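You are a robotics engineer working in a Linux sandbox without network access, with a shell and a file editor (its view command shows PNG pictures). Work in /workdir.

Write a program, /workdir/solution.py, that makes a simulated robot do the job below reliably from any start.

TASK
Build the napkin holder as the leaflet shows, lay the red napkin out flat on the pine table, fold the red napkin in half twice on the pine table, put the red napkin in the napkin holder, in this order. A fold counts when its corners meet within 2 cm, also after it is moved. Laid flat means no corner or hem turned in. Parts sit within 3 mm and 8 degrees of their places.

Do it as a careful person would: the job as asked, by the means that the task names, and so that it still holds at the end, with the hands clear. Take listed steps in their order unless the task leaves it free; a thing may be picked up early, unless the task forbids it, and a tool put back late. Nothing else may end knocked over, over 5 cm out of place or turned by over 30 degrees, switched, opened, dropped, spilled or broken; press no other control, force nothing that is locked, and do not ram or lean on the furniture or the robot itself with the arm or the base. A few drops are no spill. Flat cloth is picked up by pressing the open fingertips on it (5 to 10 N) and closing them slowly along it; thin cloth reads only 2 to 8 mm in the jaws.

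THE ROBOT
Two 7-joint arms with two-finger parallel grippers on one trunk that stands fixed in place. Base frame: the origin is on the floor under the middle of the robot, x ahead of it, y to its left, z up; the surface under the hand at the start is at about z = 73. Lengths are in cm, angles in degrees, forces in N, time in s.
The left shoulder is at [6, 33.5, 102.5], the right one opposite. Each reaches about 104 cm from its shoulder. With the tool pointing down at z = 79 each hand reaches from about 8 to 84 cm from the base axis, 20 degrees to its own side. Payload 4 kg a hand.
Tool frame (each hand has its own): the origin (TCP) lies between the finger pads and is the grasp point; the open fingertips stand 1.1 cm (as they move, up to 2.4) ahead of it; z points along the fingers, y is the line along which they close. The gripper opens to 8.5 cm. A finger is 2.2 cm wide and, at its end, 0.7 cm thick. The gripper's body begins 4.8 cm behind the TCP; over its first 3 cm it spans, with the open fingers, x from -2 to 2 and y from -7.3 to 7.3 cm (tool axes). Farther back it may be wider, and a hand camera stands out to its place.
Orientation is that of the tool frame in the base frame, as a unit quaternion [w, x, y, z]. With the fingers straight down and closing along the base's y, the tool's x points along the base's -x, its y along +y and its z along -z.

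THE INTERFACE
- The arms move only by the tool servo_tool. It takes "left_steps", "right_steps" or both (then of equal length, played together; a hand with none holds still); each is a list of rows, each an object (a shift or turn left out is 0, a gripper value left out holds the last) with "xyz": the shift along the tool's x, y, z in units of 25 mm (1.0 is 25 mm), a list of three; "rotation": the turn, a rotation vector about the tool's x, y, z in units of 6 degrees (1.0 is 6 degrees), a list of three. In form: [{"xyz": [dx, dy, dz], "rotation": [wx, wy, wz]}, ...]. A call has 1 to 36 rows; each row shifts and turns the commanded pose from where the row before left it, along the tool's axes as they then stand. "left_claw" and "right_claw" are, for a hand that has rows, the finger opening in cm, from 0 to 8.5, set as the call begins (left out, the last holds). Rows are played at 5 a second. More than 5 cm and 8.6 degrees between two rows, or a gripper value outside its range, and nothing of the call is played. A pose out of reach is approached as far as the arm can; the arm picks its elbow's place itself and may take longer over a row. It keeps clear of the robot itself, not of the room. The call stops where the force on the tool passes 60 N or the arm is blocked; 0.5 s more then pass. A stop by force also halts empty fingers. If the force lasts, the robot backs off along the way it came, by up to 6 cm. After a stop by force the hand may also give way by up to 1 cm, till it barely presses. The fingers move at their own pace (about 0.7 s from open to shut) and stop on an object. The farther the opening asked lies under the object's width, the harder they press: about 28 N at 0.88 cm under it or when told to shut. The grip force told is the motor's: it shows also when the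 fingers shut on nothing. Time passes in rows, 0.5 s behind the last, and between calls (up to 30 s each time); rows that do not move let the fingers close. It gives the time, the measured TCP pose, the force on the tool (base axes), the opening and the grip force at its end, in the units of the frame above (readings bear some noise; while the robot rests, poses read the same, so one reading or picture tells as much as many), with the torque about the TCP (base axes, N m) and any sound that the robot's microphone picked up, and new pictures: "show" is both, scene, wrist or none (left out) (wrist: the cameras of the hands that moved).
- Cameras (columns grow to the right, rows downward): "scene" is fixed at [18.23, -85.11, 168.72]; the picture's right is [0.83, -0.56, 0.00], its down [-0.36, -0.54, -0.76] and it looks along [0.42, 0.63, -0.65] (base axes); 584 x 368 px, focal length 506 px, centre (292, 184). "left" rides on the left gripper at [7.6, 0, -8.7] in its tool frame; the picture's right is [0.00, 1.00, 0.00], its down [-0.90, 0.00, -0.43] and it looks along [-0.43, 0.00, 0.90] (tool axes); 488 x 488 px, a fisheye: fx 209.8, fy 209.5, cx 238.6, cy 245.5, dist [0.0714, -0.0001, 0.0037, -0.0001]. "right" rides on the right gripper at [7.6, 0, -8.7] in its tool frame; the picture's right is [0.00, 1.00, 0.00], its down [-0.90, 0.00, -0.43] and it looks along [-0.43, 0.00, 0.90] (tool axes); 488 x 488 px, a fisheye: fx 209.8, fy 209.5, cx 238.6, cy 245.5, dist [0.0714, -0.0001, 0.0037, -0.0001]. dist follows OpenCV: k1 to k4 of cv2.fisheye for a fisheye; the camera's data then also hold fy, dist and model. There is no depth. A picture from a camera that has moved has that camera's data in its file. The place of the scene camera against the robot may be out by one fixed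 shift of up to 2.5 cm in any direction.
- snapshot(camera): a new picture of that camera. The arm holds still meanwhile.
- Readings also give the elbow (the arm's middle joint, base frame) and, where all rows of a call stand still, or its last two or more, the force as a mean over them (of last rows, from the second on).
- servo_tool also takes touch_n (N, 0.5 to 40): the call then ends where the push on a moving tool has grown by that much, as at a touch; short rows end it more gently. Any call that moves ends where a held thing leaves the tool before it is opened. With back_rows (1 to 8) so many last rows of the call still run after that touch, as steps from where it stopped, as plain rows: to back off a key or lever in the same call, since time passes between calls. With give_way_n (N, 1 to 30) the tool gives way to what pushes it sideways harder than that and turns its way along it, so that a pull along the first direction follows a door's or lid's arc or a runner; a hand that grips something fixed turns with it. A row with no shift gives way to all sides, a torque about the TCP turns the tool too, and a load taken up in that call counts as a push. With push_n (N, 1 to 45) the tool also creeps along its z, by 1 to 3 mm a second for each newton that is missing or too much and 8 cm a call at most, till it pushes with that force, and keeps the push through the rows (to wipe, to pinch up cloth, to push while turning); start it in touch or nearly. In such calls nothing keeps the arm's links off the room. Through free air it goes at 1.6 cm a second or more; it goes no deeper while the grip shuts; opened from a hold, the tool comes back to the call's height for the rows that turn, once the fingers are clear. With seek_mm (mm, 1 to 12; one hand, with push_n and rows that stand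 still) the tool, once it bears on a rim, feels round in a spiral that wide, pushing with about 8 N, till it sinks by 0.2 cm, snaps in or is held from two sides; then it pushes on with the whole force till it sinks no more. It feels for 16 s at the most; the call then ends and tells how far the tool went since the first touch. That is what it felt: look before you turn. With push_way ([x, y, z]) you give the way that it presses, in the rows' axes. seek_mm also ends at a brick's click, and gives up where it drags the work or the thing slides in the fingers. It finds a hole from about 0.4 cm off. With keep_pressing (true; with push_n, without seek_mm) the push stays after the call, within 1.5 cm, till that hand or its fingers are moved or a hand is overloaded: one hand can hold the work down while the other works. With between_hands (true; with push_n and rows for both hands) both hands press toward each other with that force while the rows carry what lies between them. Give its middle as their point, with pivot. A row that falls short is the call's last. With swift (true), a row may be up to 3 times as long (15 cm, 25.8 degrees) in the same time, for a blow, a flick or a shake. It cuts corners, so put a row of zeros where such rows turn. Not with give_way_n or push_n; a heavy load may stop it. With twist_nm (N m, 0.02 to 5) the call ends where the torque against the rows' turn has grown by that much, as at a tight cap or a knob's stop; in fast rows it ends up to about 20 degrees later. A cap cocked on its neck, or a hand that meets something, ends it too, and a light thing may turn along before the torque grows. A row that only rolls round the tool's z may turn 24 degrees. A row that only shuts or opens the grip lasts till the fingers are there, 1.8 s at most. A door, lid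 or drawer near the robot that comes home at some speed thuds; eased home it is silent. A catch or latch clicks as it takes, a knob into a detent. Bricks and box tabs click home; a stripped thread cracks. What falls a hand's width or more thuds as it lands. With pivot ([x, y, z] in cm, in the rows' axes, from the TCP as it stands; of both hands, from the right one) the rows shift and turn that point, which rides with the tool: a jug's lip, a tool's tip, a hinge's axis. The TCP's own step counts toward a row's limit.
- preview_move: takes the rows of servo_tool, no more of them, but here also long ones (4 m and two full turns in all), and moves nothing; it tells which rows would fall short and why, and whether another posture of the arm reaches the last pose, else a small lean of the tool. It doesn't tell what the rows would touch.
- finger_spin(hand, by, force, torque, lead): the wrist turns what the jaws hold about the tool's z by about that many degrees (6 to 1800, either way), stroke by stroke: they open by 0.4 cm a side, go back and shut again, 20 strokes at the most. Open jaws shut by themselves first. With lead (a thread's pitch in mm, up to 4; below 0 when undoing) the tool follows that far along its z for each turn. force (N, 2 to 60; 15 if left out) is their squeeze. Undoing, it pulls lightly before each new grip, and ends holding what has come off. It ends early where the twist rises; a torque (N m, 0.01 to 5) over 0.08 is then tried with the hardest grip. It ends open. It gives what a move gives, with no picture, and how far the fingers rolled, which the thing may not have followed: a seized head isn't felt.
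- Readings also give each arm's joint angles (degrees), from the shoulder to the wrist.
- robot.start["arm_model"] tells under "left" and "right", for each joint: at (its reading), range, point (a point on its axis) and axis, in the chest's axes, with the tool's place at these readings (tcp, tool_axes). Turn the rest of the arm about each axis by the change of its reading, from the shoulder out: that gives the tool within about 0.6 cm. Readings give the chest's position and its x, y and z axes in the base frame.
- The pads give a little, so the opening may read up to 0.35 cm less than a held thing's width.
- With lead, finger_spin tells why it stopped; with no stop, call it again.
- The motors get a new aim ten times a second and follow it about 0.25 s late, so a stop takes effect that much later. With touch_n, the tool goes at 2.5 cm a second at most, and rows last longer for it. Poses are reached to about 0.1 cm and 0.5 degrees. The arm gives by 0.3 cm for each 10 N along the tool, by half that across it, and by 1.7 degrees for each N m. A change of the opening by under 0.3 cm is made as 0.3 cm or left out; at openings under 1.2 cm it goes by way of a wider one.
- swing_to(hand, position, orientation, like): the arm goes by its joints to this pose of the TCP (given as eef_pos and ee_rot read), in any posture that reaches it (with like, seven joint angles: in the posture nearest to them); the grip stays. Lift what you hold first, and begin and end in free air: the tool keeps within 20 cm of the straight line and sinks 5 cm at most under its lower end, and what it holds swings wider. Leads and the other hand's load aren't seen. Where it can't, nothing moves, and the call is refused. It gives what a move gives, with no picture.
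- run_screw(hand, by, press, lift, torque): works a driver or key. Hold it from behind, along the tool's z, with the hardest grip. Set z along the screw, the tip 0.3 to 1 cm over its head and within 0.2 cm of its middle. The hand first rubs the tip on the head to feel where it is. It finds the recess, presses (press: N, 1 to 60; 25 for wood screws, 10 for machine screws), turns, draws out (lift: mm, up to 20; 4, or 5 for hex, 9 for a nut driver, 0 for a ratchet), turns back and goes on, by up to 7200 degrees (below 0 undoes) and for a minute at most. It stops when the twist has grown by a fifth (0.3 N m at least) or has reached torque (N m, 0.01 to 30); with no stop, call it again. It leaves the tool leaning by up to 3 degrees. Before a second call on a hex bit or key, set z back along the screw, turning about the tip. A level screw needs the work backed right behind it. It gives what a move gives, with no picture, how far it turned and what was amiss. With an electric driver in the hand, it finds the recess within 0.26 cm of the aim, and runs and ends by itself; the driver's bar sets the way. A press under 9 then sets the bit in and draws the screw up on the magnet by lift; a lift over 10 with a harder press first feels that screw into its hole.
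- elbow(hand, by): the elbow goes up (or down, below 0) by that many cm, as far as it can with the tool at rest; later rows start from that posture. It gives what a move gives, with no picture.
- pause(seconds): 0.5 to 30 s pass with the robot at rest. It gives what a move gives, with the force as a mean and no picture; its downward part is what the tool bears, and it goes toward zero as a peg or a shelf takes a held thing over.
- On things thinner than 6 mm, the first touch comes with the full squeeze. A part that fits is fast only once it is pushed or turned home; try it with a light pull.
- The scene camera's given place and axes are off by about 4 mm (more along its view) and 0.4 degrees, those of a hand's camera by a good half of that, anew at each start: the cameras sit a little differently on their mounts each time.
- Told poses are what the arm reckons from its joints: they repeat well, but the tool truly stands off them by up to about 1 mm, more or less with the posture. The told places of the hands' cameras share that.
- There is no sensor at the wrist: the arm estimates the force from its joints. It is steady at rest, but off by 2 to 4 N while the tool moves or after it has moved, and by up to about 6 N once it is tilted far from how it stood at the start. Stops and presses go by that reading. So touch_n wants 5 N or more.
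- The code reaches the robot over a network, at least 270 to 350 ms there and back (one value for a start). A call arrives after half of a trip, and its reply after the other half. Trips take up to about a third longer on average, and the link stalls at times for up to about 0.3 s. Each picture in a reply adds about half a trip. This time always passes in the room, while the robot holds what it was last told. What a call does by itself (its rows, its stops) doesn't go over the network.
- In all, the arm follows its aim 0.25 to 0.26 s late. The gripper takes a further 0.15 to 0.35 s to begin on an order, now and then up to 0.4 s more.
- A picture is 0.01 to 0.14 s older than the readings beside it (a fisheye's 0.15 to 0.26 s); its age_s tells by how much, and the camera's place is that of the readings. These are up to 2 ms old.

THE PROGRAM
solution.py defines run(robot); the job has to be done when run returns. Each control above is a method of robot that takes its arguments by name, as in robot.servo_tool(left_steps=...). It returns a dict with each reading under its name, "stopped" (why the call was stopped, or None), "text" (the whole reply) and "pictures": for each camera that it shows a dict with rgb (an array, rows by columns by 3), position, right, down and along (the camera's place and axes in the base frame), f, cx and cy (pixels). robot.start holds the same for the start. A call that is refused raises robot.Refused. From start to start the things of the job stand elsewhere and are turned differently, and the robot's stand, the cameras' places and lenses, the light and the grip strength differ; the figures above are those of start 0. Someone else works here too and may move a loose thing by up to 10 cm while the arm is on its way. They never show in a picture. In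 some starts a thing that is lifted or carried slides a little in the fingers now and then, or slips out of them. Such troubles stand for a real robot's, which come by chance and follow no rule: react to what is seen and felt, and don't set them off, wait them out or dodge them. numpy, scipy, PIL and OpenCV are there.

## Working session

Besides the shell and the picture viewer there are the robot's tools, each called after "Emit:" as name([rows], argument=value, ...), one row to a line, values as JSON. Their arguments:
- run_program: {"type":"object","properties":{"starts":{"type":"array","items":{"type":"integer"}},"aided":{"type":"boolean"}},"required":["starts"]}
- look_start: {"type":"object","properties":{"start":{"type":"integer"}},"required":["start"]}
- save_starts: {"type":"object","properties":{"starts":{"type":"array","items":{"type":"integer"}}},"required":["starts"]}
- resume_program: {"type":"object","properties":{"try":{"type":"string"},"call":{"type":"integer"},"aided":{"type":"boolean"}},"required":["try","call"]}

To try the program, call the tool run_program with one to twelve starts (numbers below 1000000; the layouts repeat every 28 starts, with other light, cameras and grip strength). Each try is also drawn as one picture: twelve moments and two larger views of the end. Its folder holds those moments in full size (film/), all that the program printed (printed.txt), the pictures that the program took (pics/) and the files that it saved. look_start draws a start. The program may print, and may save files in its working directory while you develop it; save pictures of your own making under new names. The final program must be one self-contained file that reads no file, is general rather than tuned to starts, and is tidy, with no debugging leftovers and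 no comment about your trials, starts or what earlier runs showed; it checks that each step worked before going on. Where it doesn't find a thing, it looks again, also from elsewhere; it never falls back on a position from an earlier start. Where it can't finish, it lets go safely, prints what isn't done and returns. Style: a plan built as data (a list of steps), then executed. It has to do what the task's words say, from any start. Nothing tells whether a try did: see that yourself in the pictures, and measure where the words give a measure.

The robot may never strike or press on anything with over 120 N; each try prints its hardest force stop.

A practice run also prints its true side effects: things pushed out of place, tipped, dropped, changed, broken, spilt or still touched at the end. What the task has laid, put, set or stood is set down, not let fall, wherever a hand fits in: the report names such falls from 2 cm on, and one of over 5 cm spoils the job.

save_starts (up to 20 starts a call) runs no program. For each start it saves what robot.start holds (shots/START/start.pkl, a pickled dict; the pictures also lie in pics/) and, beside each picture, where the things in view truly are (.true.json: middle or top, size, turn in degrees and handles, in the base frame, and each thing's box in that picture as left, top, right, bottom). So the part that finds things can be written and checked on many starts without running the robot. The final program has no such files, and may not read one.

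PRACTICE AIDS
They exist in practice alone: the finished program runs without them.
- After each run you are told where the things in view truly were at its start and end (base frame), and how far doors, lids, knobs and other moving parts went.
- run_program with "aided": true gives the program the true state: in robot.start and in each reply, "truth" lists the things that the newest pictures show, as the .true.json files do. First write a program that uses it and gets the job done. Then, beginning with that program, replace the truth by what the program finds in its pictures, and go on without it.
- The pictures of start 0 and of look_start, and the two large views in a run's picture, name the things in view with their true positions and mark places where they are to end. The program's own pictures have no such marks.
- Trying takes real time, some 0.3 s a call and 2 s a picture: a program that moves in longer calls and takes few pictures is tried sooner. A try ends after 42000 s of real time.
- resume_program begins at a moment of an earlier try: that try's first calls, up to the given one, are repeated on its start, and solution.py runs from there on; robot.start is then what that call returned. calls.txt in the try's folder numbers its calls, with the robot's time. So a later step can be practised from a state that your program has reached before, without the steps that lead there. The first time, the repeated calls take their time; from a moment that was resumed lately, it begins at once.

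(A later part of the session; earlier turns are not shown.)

View /workdir/v/a.png

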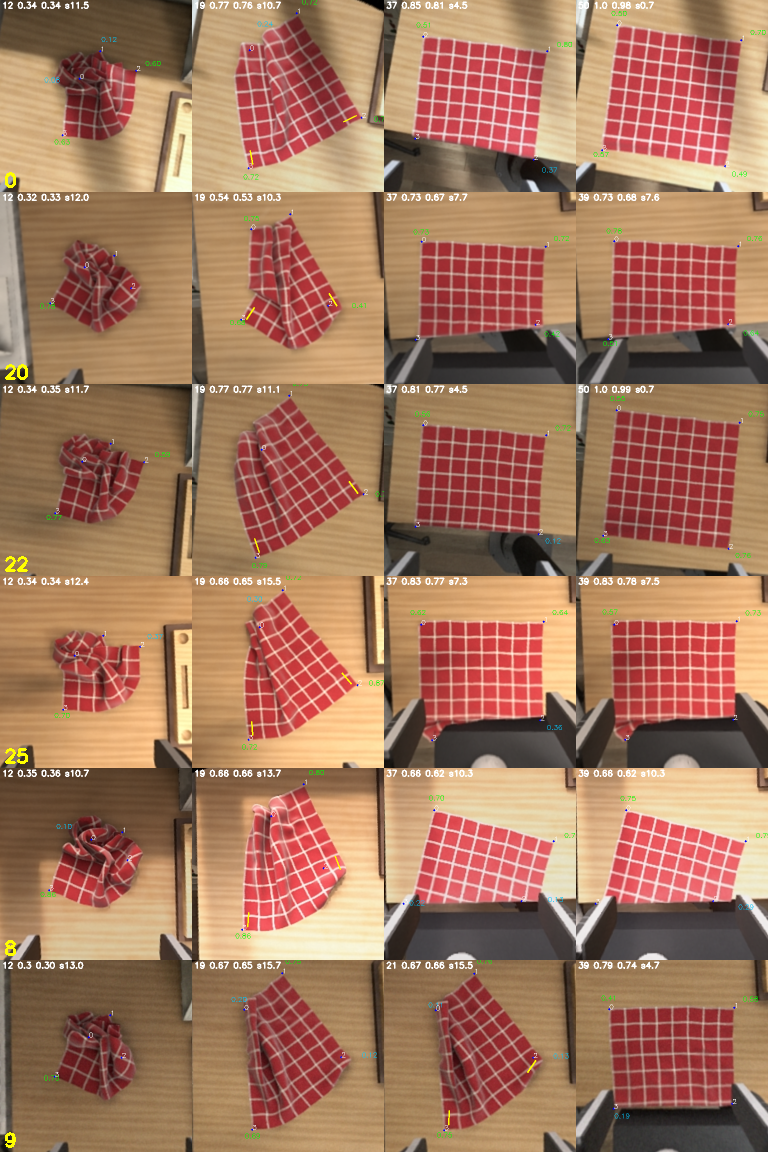

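```bash
cd /workdir && cat src/g_build.py dev/sol_build.py
```

```text
# ---------------------------------------------------------------- building the holder

LEAFLET_FOOT = 16.3
TABLE_FRONT = -40.5
CARRY_FOOT = 83.0
PLAIN_MATCH = 0.62


def sheet(frame, xs, ys, height):
    """Points, a centimetre apart, on a surface given in a holder's axes."""
    x, y = (values.ravel() for values in np.meshgrid(np.arange(xs[0], xs[1] + 1), np.arange(ys[0], ys[1] + 1)))
    return np.c_[x, y, height(x) + 0 * x] @ turn(UP, frame.yaw).T + at(frame.middle, 0)


class Builder:
    """Finds the base and the loose parts with the right hand's camera and sets the parts in their sockets."""
    hand = "right"

    def __init__(self, rig):
        self.rig = rig
        self.holder = self.frame = self.lost_at = None
        self.loose, self.filled, self.mistaken = [], [], []

    def goal(self, socket, holder=None):
        shape, holder = FENCE if socket in SLOTS else TREE, holder or self.holder
        yaw = holder.yaw + (90 if socket == "back" else 0)
        return Part(shape, holder.socket(socket) - SOCKET_DEPTH * UP, turn(UP, yaw))

    def seated(self, holder=None):
        return [self.goal(socket, holder) for socket in self.filled]

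    def others(self, part=None):
        return [other for other in self.loose if other is not part] + self.seated()

    def on_holder(self, part, margin=0.0):
        return np.abs(self.holder.local(part.middle)).max() < HOLDER_HALF + margin

    # ---- looking

    def refit(self, views, holder, held=(), **options):
        """The base's refined place and how well it fits, leaving out what parts hide of it."""
        parts = [*self.loose, *self.seated(holder), *held]
        return fit_holder([hide(view, parts) if parts else view for view in views], holder, self.filled, **options)

    def find_holder(self, hand=hand):
        """Finds the base; the first time with each hand, opposite views of it also correct that camera's mount."""
        calibrate, side = not self.rig.mounts[hand].any(), 1 if hand == "left" else -1
        for spot in ((63, 12 * side - 4), (63, -8 * side - 4), (50, 26 * side - 4), (75, -10), (45, -5)):
            first = self.rig.look_down(hand, at(spot, 107))
            holder, share = self.refit([first], search_holder(first, spot, 26, self.filled))
            if share < 0.35:
                continue
            out = bearing(hand, holder.middle)
            stands = ((0, 5, 90), (-2, -4, -90)) if calibrate else ((-10, 4, 0),)
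            views = [self.rig.look_down(hand, holder.point(x, y * side, 100), out + yaw * side) for x, y, yaw in stands]
            holder, share = self.refit([first, *views], holder, calibrate=calibrate)
            dbg('find holder', round(share, 2), np.round(first.mount, 2), np.round(holder.middle, 2))
            if share > 0.45:
                self.rig.mounts[hand] = first.mount
                self.holder, self.frame = holder, self.frame or holder
                return
        raise Trouble("the holder's base isn't to be seen")

    def socket_is_there(self, socket, grip, spin):
        """Refines the base's place from a look at the socket, past the part that is held just above the base."""
        goal = self.goal(socket).spun(spin)
        p, R = grip.tool(goal)
        way = [(self.rig.place(self.hand) + 1.2 * UP, R)]
        way += [(p - 3.2 * toward(split_attitude(R)[0]) + 2 * UP, R)] if goal.shape is TREE else []
        self.rig.follow({self.hand: way}, step=1.2)
        view = self.rig.view(self.hand)
        judged = [socket] if goal.shape is TREE else EDGE_NAMES
        holder, share = self.refit([view], self.holder, [grip.part(goal.shape, *view.tool)], judged=judged)
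        dbg('holder', np.round(np.r_[holder.middle - self.holder.middle, holder.yaw - self.holder.yaw], 2), round(share, 2))
        if share > 0.45:
            self.holder = holder
        return share > 0.45

    def table_only(self, view):
        pixels = np.stack(np.indices(view.clear.shape)[::-1], -1)
        spots = self.frame.local(view.on_level(pixels, TABLE_Z))
        view.clear[(spots[..., 0] > LEAFLET_FOOT) & (np.abs(spots[..., 1] + 9) < 24) | (spots[..., 0] < TABLE_FRONT)] = 0
        return view

    def survey(self, shape):
        """Looks for all loose parts, from other and other places till one of this shape is plainly among them."""
        grid = Grid(self.frame.point(-10, -18), 40, 0.4)
        spots = self.frame.local(grid.points(0))
        allowed = (spots[..., 0] > TABLE_FRONT) & (spots[..., 0] < LEAFLET_FOOT + 1)
        rounds = [((6, -20), (-4, -34), (-16, -16)), ((-12, -6), (4, 4), (-18, 10)),
                  ((-26, -22), (-26, -42), (-8, -50)), ((8, -34), (8, -48), (-6, -26))]
        if self.lost_at is not None:
            rounds.insert(0, self.frame.local(self.lost_at) + ((2, -8), (-12, -4), (-3, 8)))
        self.lost_at, best = None, (0.0, [])
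        for places in rounds:
            views = [self.rig.look_down(self.hand, self.frame.point(*place, 102), claw=WIDE) for place in places]
            self.loose = []
            holder, share = self.refit(views, search_holder(views[0], self.holder.middle, 12, self.filled))
            self.holder = holder if share > 0.5 else self.holder
            views = [self.table_only(view) for view in views]
            for kind, sockets in ((TREE, HOLES), (FENCE, SLOTS)):
                wanted = len(set(sockets) - set(self.filled))
                parts = find_parts(views, kind, grid, allowed, self.others()) if wanted else []
                self.loose += [part for part in parts
                               if all(norm(part.middle - spot) > 2 for spot in self.mistaken)][:wanted]
            dbg('survey', *[cmp(part, SPY.truth) for part in self.loose] if SPY.truth else [round(part.match, 2) for part in self.loose])
            match = max((part.match for part in self.loose if part.shape is shape), default=0.0)
            best = max(best, (match, self.loose), key=lambda found: found[0])
            if match > PLAIN_MATCH:
                break
        self.loose = best[1]
        if not self.loose:
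            raise Trouble(f"no loose {shape.name} is to be seen")

    def two_views(self, p, R):
        """Pictures from beside and from behind a tool pose, where the hand then stays."""
        behind = p - 8 * R[:, 2] - 2 * R[:, 0]
        behind[2] = max(behind[2], 85.5)
        beside = min((behind + 9 * side * R[:, 1] for side in (-1, 1)), key=lambda q: stretch(self.hand, q, R))
        views = []
        for spot in (at(beside, behind[2]), behind):
            self.rig.travel(self.hand, spot, R, height=86.0, claw=WIDE)
            views.append(self.table_only(self.rig.view(self.hand)))
        return views

    def stands_in(self, views, socket):
        """Whether the pictures show a part upright in the socket."""
        goal = self.goal(socket)
        others = [other for other in self.others() if norm(other.foot - goal.foot) > 1]
        level = fit_part(views, goal, others, LEVEL_WAYS, (2.0, 1.0))
        free = fit_part(views, level, others, blurs=(2.0, 1.0))
        dbg('stands', socket, np.round(level.foot - goal.foot, 2), round(level.match, 2), round(free.tilt), round(free.match, 2))
        tipped = free.tilt > 9 and free.match > level.match + goal.shape.doubt
        return norm(level.foot - goal.foot) < 0.7 and level.match > (0.3 if goal.shape is FENCE else 0.6) and not tipped

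    # ---- choosing how to hold a part

    def obstacles(self, part=None):
        """Points on the other parts, the base, the board under it and the leaflet behind it."""
        return np.concatenate([other.points(other.shape.corners) for other in self.others(part)] + [
            sheet(self.holder, (-13, 13), (-13, 13), lambda x: HOLDER_TOP),
            sheet(self.frame, (-15, 15), (-31, 14), lambda x: SUPPORTS[1]),
            sheet(self.frame, (17, 35), (-31, 13), lambda x: TABLE_Z + 1.37 * (x - LEAFLET_FOOT))])

    def best_pick(self, part, grip, opening, obstacles, spins=(0,), most_tilt=0, hand=hand):
        """The easiest of the ways to have the hand on a part with this grip, or None if none is in reach."""
        obstacles = obstacles[np.linalg.norm(obstacles - part.middle, axis=1) < 25]
        picks = []
        for spin in spins:
            for tilt in sorted(range(-most_tilt, most_tilt + 1), key=abs):
                pick = Pick(part, grip, opening, spin, tilt)
                p, R = pick.tool(part)
                if reachable(hand, p + 2 * UP, R):
                    room = min(gripper_gaps((obstacles - p - lift * UP) @ R, gripper_boxes(opening)).min(initial=9)
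                               for lift in (0, 1.5, 3))
                    roll = abs(wrap(split_attitude(R)[0] - bearing(hand, p)))
                    pick.cost = abs(tilt) / 2 + roll / 90 + 30 * max(0.15 - room, 0) - min(room, 1.5)
                    picks.append(pick)
                    break
        return cheapest(picks)

    def plan_fit(self, parts, socket):
        """How to take one of these upright parts, and how the hand then stands at the socket."""
        goal, plans = self.goal(socket), []
        spins, may_tilt = ((0, 180), 1) if goal.shape is FENCE else (range(0, 360, 15), 0)
        for lean in (0, 10, 20, 30, 40):
            grip = upright_grip(goal.shape, lean)
            end = self.best_pick(goal, grip, grip.width + 1.2, self.obstacles(), spins, 12 * may_tilt)
            for part, more in itertools.product(parts if end else (), (2.4, 1.4)):
                pick = self.best_pick(part, grip, grip.width + more, self.obstacles(part), spins, 24 * may_tilt)
                if pick:
                    plans.append((pick.cost + 2 * end.cost + (lean / 20) ** 2 / 2 - more / 2, pick, end))
        if not plans:
            raise Trouble(f"no {goal.shape.name} can be brought to the {socket} socket")
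        return min(plans, key=lambda plan: plan[0])[1:]

    # ---- handling

    def take(self, pick):
        """Looks closely, grips the part and lifts it. Gives the grip, or None if the part isn't in the hand."""
        rig, hand, expected = self.rig, self.hand, pick.part
        views = self.two_views(*pick.tool(expected))
        supports = (HOLDER_TOP - SOCKET_DEPTH, HOLDER_TOP) if self.on_holder(expected, 0.5) else SUPPORTS[:2]
        part = like(settle(views, expected, self.others(expected), supports), expected)
        dbg('close', cmp(part, SPY.truth) if SPY.truth else part.match)
        self.loose.remove(expected)
        if part.match < 0.55:
            self.mistaken.append(expected.middle)
            self.loose = []
            return None
        if norm(part.middle - expected.middle) > 1.5 or norm(rotation_vector(part.axes @ expected.axes.T)) > 20:
            self.loose.append(part)
            return None
        p, R = pick.tool(part)
        rig.move(hand, drawn_in(hand, p + 3.6 * UP, R), R, claw=pick.opening, step=1.5)
        rig.follow({hand: [(p + 2 * UP, R), (p, R)]}, step=0.6, touch_n=8)
        if norm(rig.place(hand) - p) < 0.4:
            rig.stay([hand], 5, claw=0)
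        if pick.grip.holds(rig.opening(hand)):
            here, now = rig.pose(hand)
            grip = Grip(pick.grip.point + (here - p) @ now * (1, 0, 1) @ pick.grip.axes.T, pick.grip.axes,
                        rig.opening(hand))
            rig.follow({hand: [(here + 2 * UP, now), (drawn_in(hand, here + 6 * UP, now), now)]}, step=2)
            if grip.holds(rig.opening(hand)):
                return grip
        self.lose(hand, pick.opening)
        return None

    def lose(self, hand, opening):
        """Opens a hand that has lost its part, and has the parts looked for from there."""
        self.loose, self.lost_at = [], self.rig.place(hand)
        self.let_go(hand, opening)

    def let_go(self, hand, opening):
        self.rig.stay([hand], 4, claw=min(opening, WIDE))
        p, R = self.rig.pose(hand)
        clear = p - 2.5 * R[:, 2] + UP
        self.rig.follow({hand: [(drawn_in(hand, clear, R), R), (drawn_in(hand, clear + 4 * UP, R), R)]}, step=2)

    def bring_down(self, hand, grip, p, R, high=True):
        """Carries the held part to a pose till it bears on something; tells whether it is still held."""
        if high:
            self.rig.travel(hand, p + 4.5 * UP, R, height=p[2] + CARRY_FOOT - HOLDER_TOP)
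        else:
            self.rig.travel(hand, p + 1.5 * UP, R, height=p[2] + 1.5)
        if grip.holds(self.rig.opening(hand)):
            self.rig.follow({hand: [(p + 0.9 * UP, R), (p + 0.45 * UP, R), (p + 0.1 * UP, R)]}, step=0.6, touch_n=8)
        return grip.holds(self.rig.opening(hand))

    def level(self, grip, socket, spin, high):
        """Presses the held part flat on the base beside its socket, which undoes any slide in the fingers."""
        rig, hand, goal = self.rig, self.hand, self.goal(socket)
        inward = unit(self.holder.point(0, 0, goal.foot[2]) - goal.foot) * (6.0 if goal.shape is FENCE else 3.6)
        p, R = grip.tool(goal.spun(spin).moved(inward + SOCKET_DEPTH * UP))
        if not self.bring_down(hand, grip, p, R, high):
            return None
        rig.stay([hand], 4, push_n=12, push_way=(-UP @ R).tolist())
        rise = rig.place(hand)[2] - p[2]
        dbg('level rise', round(rise, 2))
        if not grip.holds(rig.opening(hand)):
            return None
        return Grip(grip.point + UP * np.clip(rise, -0.6, 1.2), grip.axes, grip.width)

    def insert(self, grip, socket, end):
        """Sets the held part into its socket and lets go; tells whether it went all the way down."""
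        rig, hand, high = self.rig, self.hand, True
        for offset in (0.0, 0.0, 0.3, -0.3):
            width, grip = grip.width, self.level(grip, socket, end.spin, high)
            if grip is None:
                self.lose(hand, width + 1.2)
                return False
            high = not self.socket_is_there(socket, grip, end.spin)
            if high:
                self.find_holder()
                continue
            goal = self.goal(socket).spun(end.spin)
            goal = goal.moved(offset * goal.axes[:, 0])
            ways = [edge_first(goal, grip, side, abs(end.tilt)) for side in (-1, 1)]
            way = min(ways, key=lambda way: stretch(hand, *way[0]))
            rig.follow({hand: [(way[0][0] + 0.7 * UP, way[0][1]), way[0]]}, step=1.5)
            stopped = rig.follow({hand: way[1:]}, step=0.4, swivel=4, touch_n=15)
            if not stopped:
                rig.stay([hand], 3, push_n=8, push_way=(-UP @ way[-1][1]).tolist())
            dbg('inserted', np.round(rig.place(hand) - way[-1][0], 2), stopped)
            home = not stopped and abs(rig.place(hand)[2] - way[-1][0][2]) < 0.25
            if home or not grip.holds(rig.opening(hand)):
                (self.let_go if home else self.lose)(hand, width + 1.2)
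                return home
            rig.shift(hand, 1.5 * UP, step=0.5)
        self.set_down(hand, grip, end.part.shape)
        return False

    def set_down(self, hand, grip, shape, poses=None):
        """Puts the held part on the base's free middle, upright unless other poses are given."""
        spots = [self.holder.point(x, y) for x, y in ((0, 0), (-4, 4), (-4, -4), (-8, 0))]
        poses = poses or [Part(shape, spot, np.eye(3)) for spot in spots]
        spins = range(0, 360, 15) if poses[0].tilt < 45 else (0,)
        pick = cheapest(self.best_pick(pose, grip, grip.width + 1.5, self.obstacles(), spins, hand=hand) for pose in poses)
        if pick is None:
            raise Trouble(f"there is no place in reach to set the {shape.name} down")
        p, R = pick.tool(pick.part)
        if self.bring_down(hand, grip, p, R):
            self.rig.stay([hand], 4, push_n=8, push_way=(-UP @ R).tolist())
            self.loose.append(replace(pick.part.spun(pick.spin), match=1.0))
            self.let_go(hand, grip.width + 2.5)
        else:
            self.lose(hand, grip.width + 2.5)

    def stand_tree(self, part):
        """Takes a lying tree from its tip's side and stands it up, or first lays it so that this can be done."""
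        def pick_of(tree, lean, facing=0):
            return self.best_pick(tree, lying_tree_grip(tree, lean, facing), 5.6, self.obstacles(part))

        pick = cheapest(pick_of(part, lean) for lean in (0, -20, -35) if part.tilt + lean < 72)
        directly = pick is not None and pick.cost < 3
        if not directly:
            pick = cheapest(pick_of(part, lean, facing) for lean in (-15, 0, 15, 30) for facing in (0, 180))
        if pick is None:
            raise Trouble("a lying tree is out of reach")
        dbg('stand tree', directly, pick.cost)
        grip = self.take(pick)
        if grip is not None:
            laid = [resting(TREE, 104, yaw, self.holder.point(-5, 0), HOLDER_TOP) for yaw in range(0, 360, 15)]
            laid = [like(tree, part.moved(0, UP * heading(tree.axes[:, 2]) - UP * heading(part.axes[:, 2])))
                    for tree in laid if (again := pick_of(tree, -35)) and again.cost < 1]
            self.set_down(self.hand, grip, TREE, None if directly else laid)

    def stand_fence(self, part):
        """Lifts a lying fence by its edges and hands it to the other hand, which stands it up."""
        rig, giver, taker = self.rig, self.hand, OTHER[self.hand]
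        picks = []
        for end, facing, lean, opening in itertools.product((1, -1), (1, -1), (0, 10, -10, 20, -20), (6.0, 5.2)):
            pick = self.best_pick(part, lying_fence_grip(part, end, facing, lean), opening, self.obstacles(part))
            if pick and self.meeting(pick.grip):
                pick.cost += abs(lean) / 10 + self.meeting(pick.grip)[0] - opening / 2
                picks.append(pick)
        if not picks:
            raise Trouble("a lying fence is out of reach")
        grip = self.take(cheapest(picks))
        if grip is None:
            return
        _, fence, second = self.meeting(grip) or self.meeting(cheapest(picks).grip)
        p, R = second.tool(fence)
        rig.travel(giver, *grip.tool(fence), height=90)
        fence = grip.part(FENCE, *rig.pose(giver))
        p, R = second.tool(fence)
        rig.travel(taker, p - 8 * R[:, 2], R, height=96, claw=3.0)
        stopped = rig.move(taker, p, R, step=0.6, touch_n=8)
        if not stopped and grip.holds(rig.opening(giver)):
            rig.stay([taker], 5, claw=0)
        if second.holds(rig.opening(taker)):
            rig.stay([giver], 4, claw=6.5)
            here, now = rig.pose(giver)
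            rig.follow({giver: [(here - 8 * now[:, 2], now), PARK[giver]]})
            self.set_down(taker, second, FENCE)
            rig.travel(taker, *PARK[taker], height=92)
            return
        self.let_go(taker, 3.0)
        rig.travel(taker, *PARK[taker], height=96)
        self.set_down(giver, grip, FENCE, [resting(FENCE, tilt, yaw, self.holder.middle, HOLDER_TOP)
                                           for tilt in (97 * np.sign(-grip.axes[1, 2]),) for yaw in range(0, 360, 15)])

    def meeting(self, grip):
        """The cost and the fence's pose at which the hands can best meet on it, and the second hand's grip."""
        first = upright_grip(FENCE, 30, along=-1.6)
        spin = turn(UP, 0 if grip.point[0] > 0 else 180)
        second = Grip(spin @ first.point, spin @ first.axes, first.width)
        meetings = []
        for yaw, roll in itertools.product(range(0, 360, 20), (-75, -60, -45, 45, 60, 75)):
            fence = Part(FENCE, self.holder.point(-6, 0, 88) * (1, 0.5, 1), turn(UP, yaw) @ turn((1, 0, 0), roll))
            tools = {self.hand: grip.tool(fence), OTHER[self.hand]: second.tool(fence)}
            apart = wrist_of(*tools["left"])[1] - wrist_of(*tools["right"])[1]
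            if apart > 20 and all(reachable(hand, p, R, 68) and R[2, 2] < -0.2 and R[2, 0] > -0.4
                                  for hand, (p, R) in tools.items()):
                rolls = [abs(wrap(split_attitude(R)[0] - bearing(hand, p))) for hand, (p, R) in tools.items()]
                meetings.append((max(rolls) / 60 - apart / 20, fence, second))
        return min(meetings, key=lambda meeting: meeting[0], default=None)

    def fill(self, socket):
        """Sets a part in the socket, looking for the parts anew whenever something goes amiss."""
        shape = self.goal(socket).shape
        for _ in range(12):
            if not any(part.shape is shape for part in self.loose):
                self.survey(shape)
            parts = [part for part in self.loose if part.shape is shape]
            parts = [part for part in parts if part.match > PLAIN_MATCH] or parts
            parts = [part for part in parts if self.on_holder(part)] or parts
            upright = [part for part in parts if part.tilt < 45]
            if not upright:
                (self.stand_fence if shape is FENCE else self.stand_tree)(parts[0])
                continue
            pick, end = self.plan_fit(upright, socket)
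            dbg(socket, 'lean', round(norm(split_attitude(pick.grip.axes)[1])), round(pick.opening, 1), pick.spin, pick.tilt, end.spin, end.tilt)
            grip = self.take(pick)
            if grip is None:
                continue
            if self.insert(grip, socket, end):
                views = self.two_views(*grip.tool(self.goal(socket).spun(end.spin)))
                self.holder = self.refit(views, self.holder, [self.goal(socket)])[0]
                if self.stands_in(views, socket):
                    self.filled.append(socket)
                    self.mistaken = []
                    return
                self.loose, self.lost_at = [], self.holder.socket(socket)
        raise Trouble(f"no {shape.name} goes into the {socket} socket")


def cheapest(picks):
    return min(filter(None, picks), key=lambda pick: pick.cost, default=None)
exec(open('/workdir/dev/off.py').read())
def run(robot):
    global SPY
    SPY=spy=Spy(robot); rig=Rig(spy); b=Builder(rig)
    rig.follow({'left':[PARK['left']],'right':[([55,-18,97],attitude(15,15,15))]})
    b.find_holder()
    try:
        for s in [*SLOTS,*HOLES]: b.fill(s)
    except Trouble as e: print(e)
    rig.look_down('right',b.holder.point(-8,0,105))
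    if spy.truth:
        h=named(spy.truth,'napkin holder')[0]; H=Holder(np.array(h['centre'][:2]),h['yaw']+90)
        print('SEATED',sum(abs(t['foot_top_z'][0]-75)<0.15 and t['tilt']<3 for t in named(spy.truth,'fence')+named(spy.truth,'tree')))
```

```bash
cd /workdir && cat src/d_holder.py src/f_grips.py
```

```text
# ---------------------------------------------------------------- finding the holder's base

HOLDER_TOP = 75.8
HOLDER_HALF = 13.2
SOCKET_OFFSET = 11.2
SOCKET_DEPTH = 0.8
SLOT_HALF = (5.05, 0.73)
HOLE_RADIUS = 1.27
SLOTS = {"back": (1, 0), "left": (0, 1), "right": (0, -1)}
HOLES = {"back left": (1, 1), "back right": (1, -1), "front left": (-1, 1), "front right": (-1, -1)}


@dataclass
class Holder:
    """The base's top: x runs from its open side to the back, y to the left."""
    middle: np.ndarray
    yaw: float

    def point(self, x, y, z=HOLDER_TOP):
        return at(self.middle, z) + x * toward(self.yaw) + y * toward(self.yaw + 90)

    def local(self, p):
        return ((np.asarray(p)[..., :2] - self.middle) @ turn(UP, self.yaw)[:2, :2])

    def socket(self, name):
        return self.point(*SOCKET_OFFSET * np.array({**SLOTS, **HOLES}[name]))


def holder_edges():
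    """Points on the edges of the base's top, their normals toward the top's bright wood, and what they outline."""
    edges, names = [], []

    def rectangle(name, middle, half, side):
        for axis, sign in itertools.product((0, 1), (-1, 1)):
            normal, along = sign * np.eye(2)[axis], np.eye(2)[1 - axis]
            span = half[1 - axis] - 0.3
            for s in np.linspace(-span, span, max(4, int(span / 0.3))):
                edges.append(np.r_[middle + normal * half[axis] + along * s, side * normal])
                names.append(name)

    rectangle("base", np.zeros(2), (HOLDER_HALF, HOLDER_HALF), -1)
    for name, (x, y) in SLOTS.items():
        rectangle(name, SOCKET_OFFSET * np.array([x, y]), SLOT_HALF[::-1] if x else SLOT_HALF, 1)
    for (name, place), angle in itertools.product(HOLES.items(), range(0, 360, 12)):
        normal = toward(angle)[:2]
        edges.append(np.r_[SOCKET_OFFSET * np.array(place) + HOLE_RADIUS * normal, normal])
        names.append(name)
    return *np.pad(np.reshape(edges, (-1, 2, 2)), ((0, 0), (0, 0), (0, 1))).transpose(1, 0, 2), np.array(names)


EDGE_POINTS, EDGE_NORMALS, EDGE_NAMES = holder_edges()


def placed_edges(holder):
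    R = turn(UP, holder.yaw)
    return EDGE_POINTS @ R.T + holder.point(0, 0), EDGE_NORMALS @ R.T


def search_holder(view, around, reach, filled=()):
    """The place within `reach` of a point at which the base's edges match the picture best."""
    grid, kernel = Grid(around, reach + 20, 0.3), Grid((0, 0), 19.5, 0.3)
    points = grid.points(HOLDER_TOP)
    slopes = np.array(np.gradient(cv2.GaussianBlur(view.sample(view.shade, points), (0, 0), 1.0)))
    slopes *= view.sample(view.clear, points) / (np.hypot(*slopes) + 0.04)
    bare, best = ~np.isin(EDGE_NAMES, filled), (-np.inf, None)
    for yaw in np.arange(-40, 41, 1.5):
        edge, normals = (values[bare] for values in placed_edges(Holder(np.zeros(2), yaw)))
        weights = np.zeros((2,) + kernel.shape, np.float32)
        weights[(slice(None), *np.rint(kernel.cells(edge)).astype(int).T)] = normals[:, :2].T
        score = sum(cv2.matchTemplate(slope, weight, cv2.TM_CCORR) for slope, weight in zip(slopes, weights))
        cell = np.unravel_index(score.argmax(), score.shape)
        if score[cell] > best[0]:
            best = (score[cell], Holder(grid.xy(cell) - kernel.corner, yaw))
    return best[1]


def seen_edges(view, holder, reach, filled):
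    """Which edge points show within `reach` of where they are expected, at which pixels, and which are in sight."""
    points, normals = placed_edges(holder)
    offsets = np.arange(-reach, reach + 0.01, 0.03)
    lines = points[:, None] + offsets[:, None] * normals[:, None]
    rise = ndimage.gaussian_filter1d(view.sample(view.shade, lines), 2, order=1, mode="nearest") / 0.03
    peak = rise.argmax(1)
    clear = (view.sample(view.clear, lines).min(1) > 0.9) & ~np.isin(EDGE_NAMES, filled)
    found = np.flatnonzero(clear & (rise.max(1) > 0.3) & (peak > 1) & (peak < len(offsets) - 2))
    return found, view.project(lines[found, peak[found]]), np.flatnonzero(clear)


def fit_holder(views, holder, filled=(), calibrate=False, judged=EDGE_NAMES):
    """The base's refined place and the share of the judged edges that fit; can also correct the camera's mount."""
    def misses(x):
        points, normals = placed_edges(Holder(x[:2], x[2]))
        if calibrate:
            for view in views:
                view.set_mount(x[3:])
        return np.concatenate([np.sum((view.on_level(pixels, HOLDER_TOP) - points[found]) * normals[found], 1)
                               for view, (found, pixels, _) in zip(views, seen)] + [(x - prior) * firmness])

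    x = prior = np.r_[holder.middle, holder.yaw, views[0].mount if calibrate else []]
    firmness = np.array([0.1, 0.1, 0.05] + [0.15] * 6)[:len(x)]
    for reach in (0.9, 0.5, 0.3):
        seen = [seen_edges(view, Holder(x[:2], x[2]), reach, filled) for view in views]
        x = optimize.least_squares(misses, x, loss="cauchy", f_scale=reach / 6).x
    found, in_sight = (np.isin(EDGE_NAMES[np.concatenate([edges[k] for edges in seen])], judged) for k in (0, 2))
    return Holder(x[:2], x[2]), np.sum(found & (np.abs(misses(x)[:len(found)]) < 0.1)) / max(in_sight.sum(), 20)


# ---------------------------------------------------------------- grips on the parts

@dataclass
class Grip:
    """How a part is held: the TCP and the tool's axes in the part's own axes, and the width it has there."""
    point: np.ndarray
    axes: np.ndarray
    width: float

    @classmethod
    def of(cls, part, p, R, width):
        return cls((p - part.foot) @ part.axes, part.axes.T @ R, width)

    def tool(self, part):
        return part.points(self.point), part.axes @ self.axes

    def part(self, shape, p, R):
        axes = R @ self.axes.T
        return Part(shape, p - axes @ self.point, axes)

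    def holds(self, opening):
        return self.width - 0.45 < opening < self.width + 0.3


@dataclass
class Pick:
    """A part, and how the hand is to come to it."""
    part: Part
    grip: Grip
    opening: float
    spin: float = 0.0
    tilt: float = 0.0
    cost: float = 0.0

    def tool(self, part):
        return self.grip.tool(tilted(part.spun(self.spin), self.tilt))


def tilted(part, angle):
    """The part tipped about the x axis through its foot."""
    return Part(part.shape, part.foot, part.axes @ turn((1, 0, 0), angle))


def like(part, other):
    """The same part, its own axes turned as nearly like the other's as its symmetry allows."""
    turns = (0, 180) if part.shape is FENCE else range(360)
    return max((part.spun(angle) for angle in turns), key=lambda spun: spun.axes[:, 0] @ other.axes[:, 0])


def pads_on(contact, frame, lean, drop, width):
    """The tool pose whose pads, closing along the frame's y, cover a point and end `drop` below it."""
    R, (cos, sin, _) = frame @ attitude(0, lean, 0), np.abs(toward(lean))
    side = min(1.1, 1.15 * drop / (cos + sin)) if drop > 1 else 1.1
    overlap = (drop - side * sin) / cos
    return contact + np.sign(lean) * (1.1 - side) * R[:, 0] - (fingertip(width) - overlap) * R[:, 2], R


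def upright_grip(shape, lean, along=0.5):
    """From above: across a fence's pickets, or on a tree's lowest tier."""
    contact, drop, width = ((along, 0, 2.9), 1.55, 0.7) if shape is FENCE else ((0, 0, 2.25), 1.15, 3.2)
    return Grip(*pads_on(np.array(contact), np.eye(3), lean, drop, width), width)


def lying_tree_grip(part, lean, facing=0):
    """On the lowest tier, the camera toward the tip unless `facing` turns it round."""
    frame = turn(UP, heading(part.axes[:, 2]) + facing)
    return Grip.of(part, *pads_on(part.points((0, 0, 2.25)), frame, lean, 1.25, 3.2), 3.2)


def lying_fence_grip(part, end, facing, lean):
    """Near one end, between the foot and the pickets' tips."""
    up, along = part.axes[:, 1] * np.sign(part.axes[2, 1]), part.axes[:, 0] * facing
    frame = np.column_stack([along, np.cross(up, along), up])
    return Grip.of(part, *pads_on(part.points((3.6 * end, 0, 2.1)), frame, lean, 0.2, 4.2), 4.2)


def edge_first(goal, grip, side, last_tilt):
    """Tool poses that dip a part's edge into its socket, slide it to the wall and set it upright there."""
    long = goal.shape is FENCE
    corner = np.array([5.0, side * 0.7, 0]) if long else np.array([0, side * 1.2, 0])
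    stages = ((-0.35, -0.35, -0.8, 15, 2.5), (-0.35, -0.3, 0.22, 15, 2.5), (0.12, -0.3, 0.28, 15, 2.5),
              (0.12, -0.25, 0.28, 15, 0), (0.05, 0.1, 0.3, 15, 0), (0, 0.15, 0.55, 6, 0), (0, 0.1, SOCKET_DEPTH, 0, 0))
    way = []
    for x, y, depth, tilt, pitch in stages:
        axes = goal.axes @ turn((1, 0, 0), -side * max(tilt, last_tilt)) @ turn((0, 1, 0), pitch * long)
        spot = goal.points(corner + (x * long, side * y, SOCKET_DEPTH - depth))
        way.append(grip.tool(Part(goal.shape, spot - axes @ corner, axes)))
    return way
```

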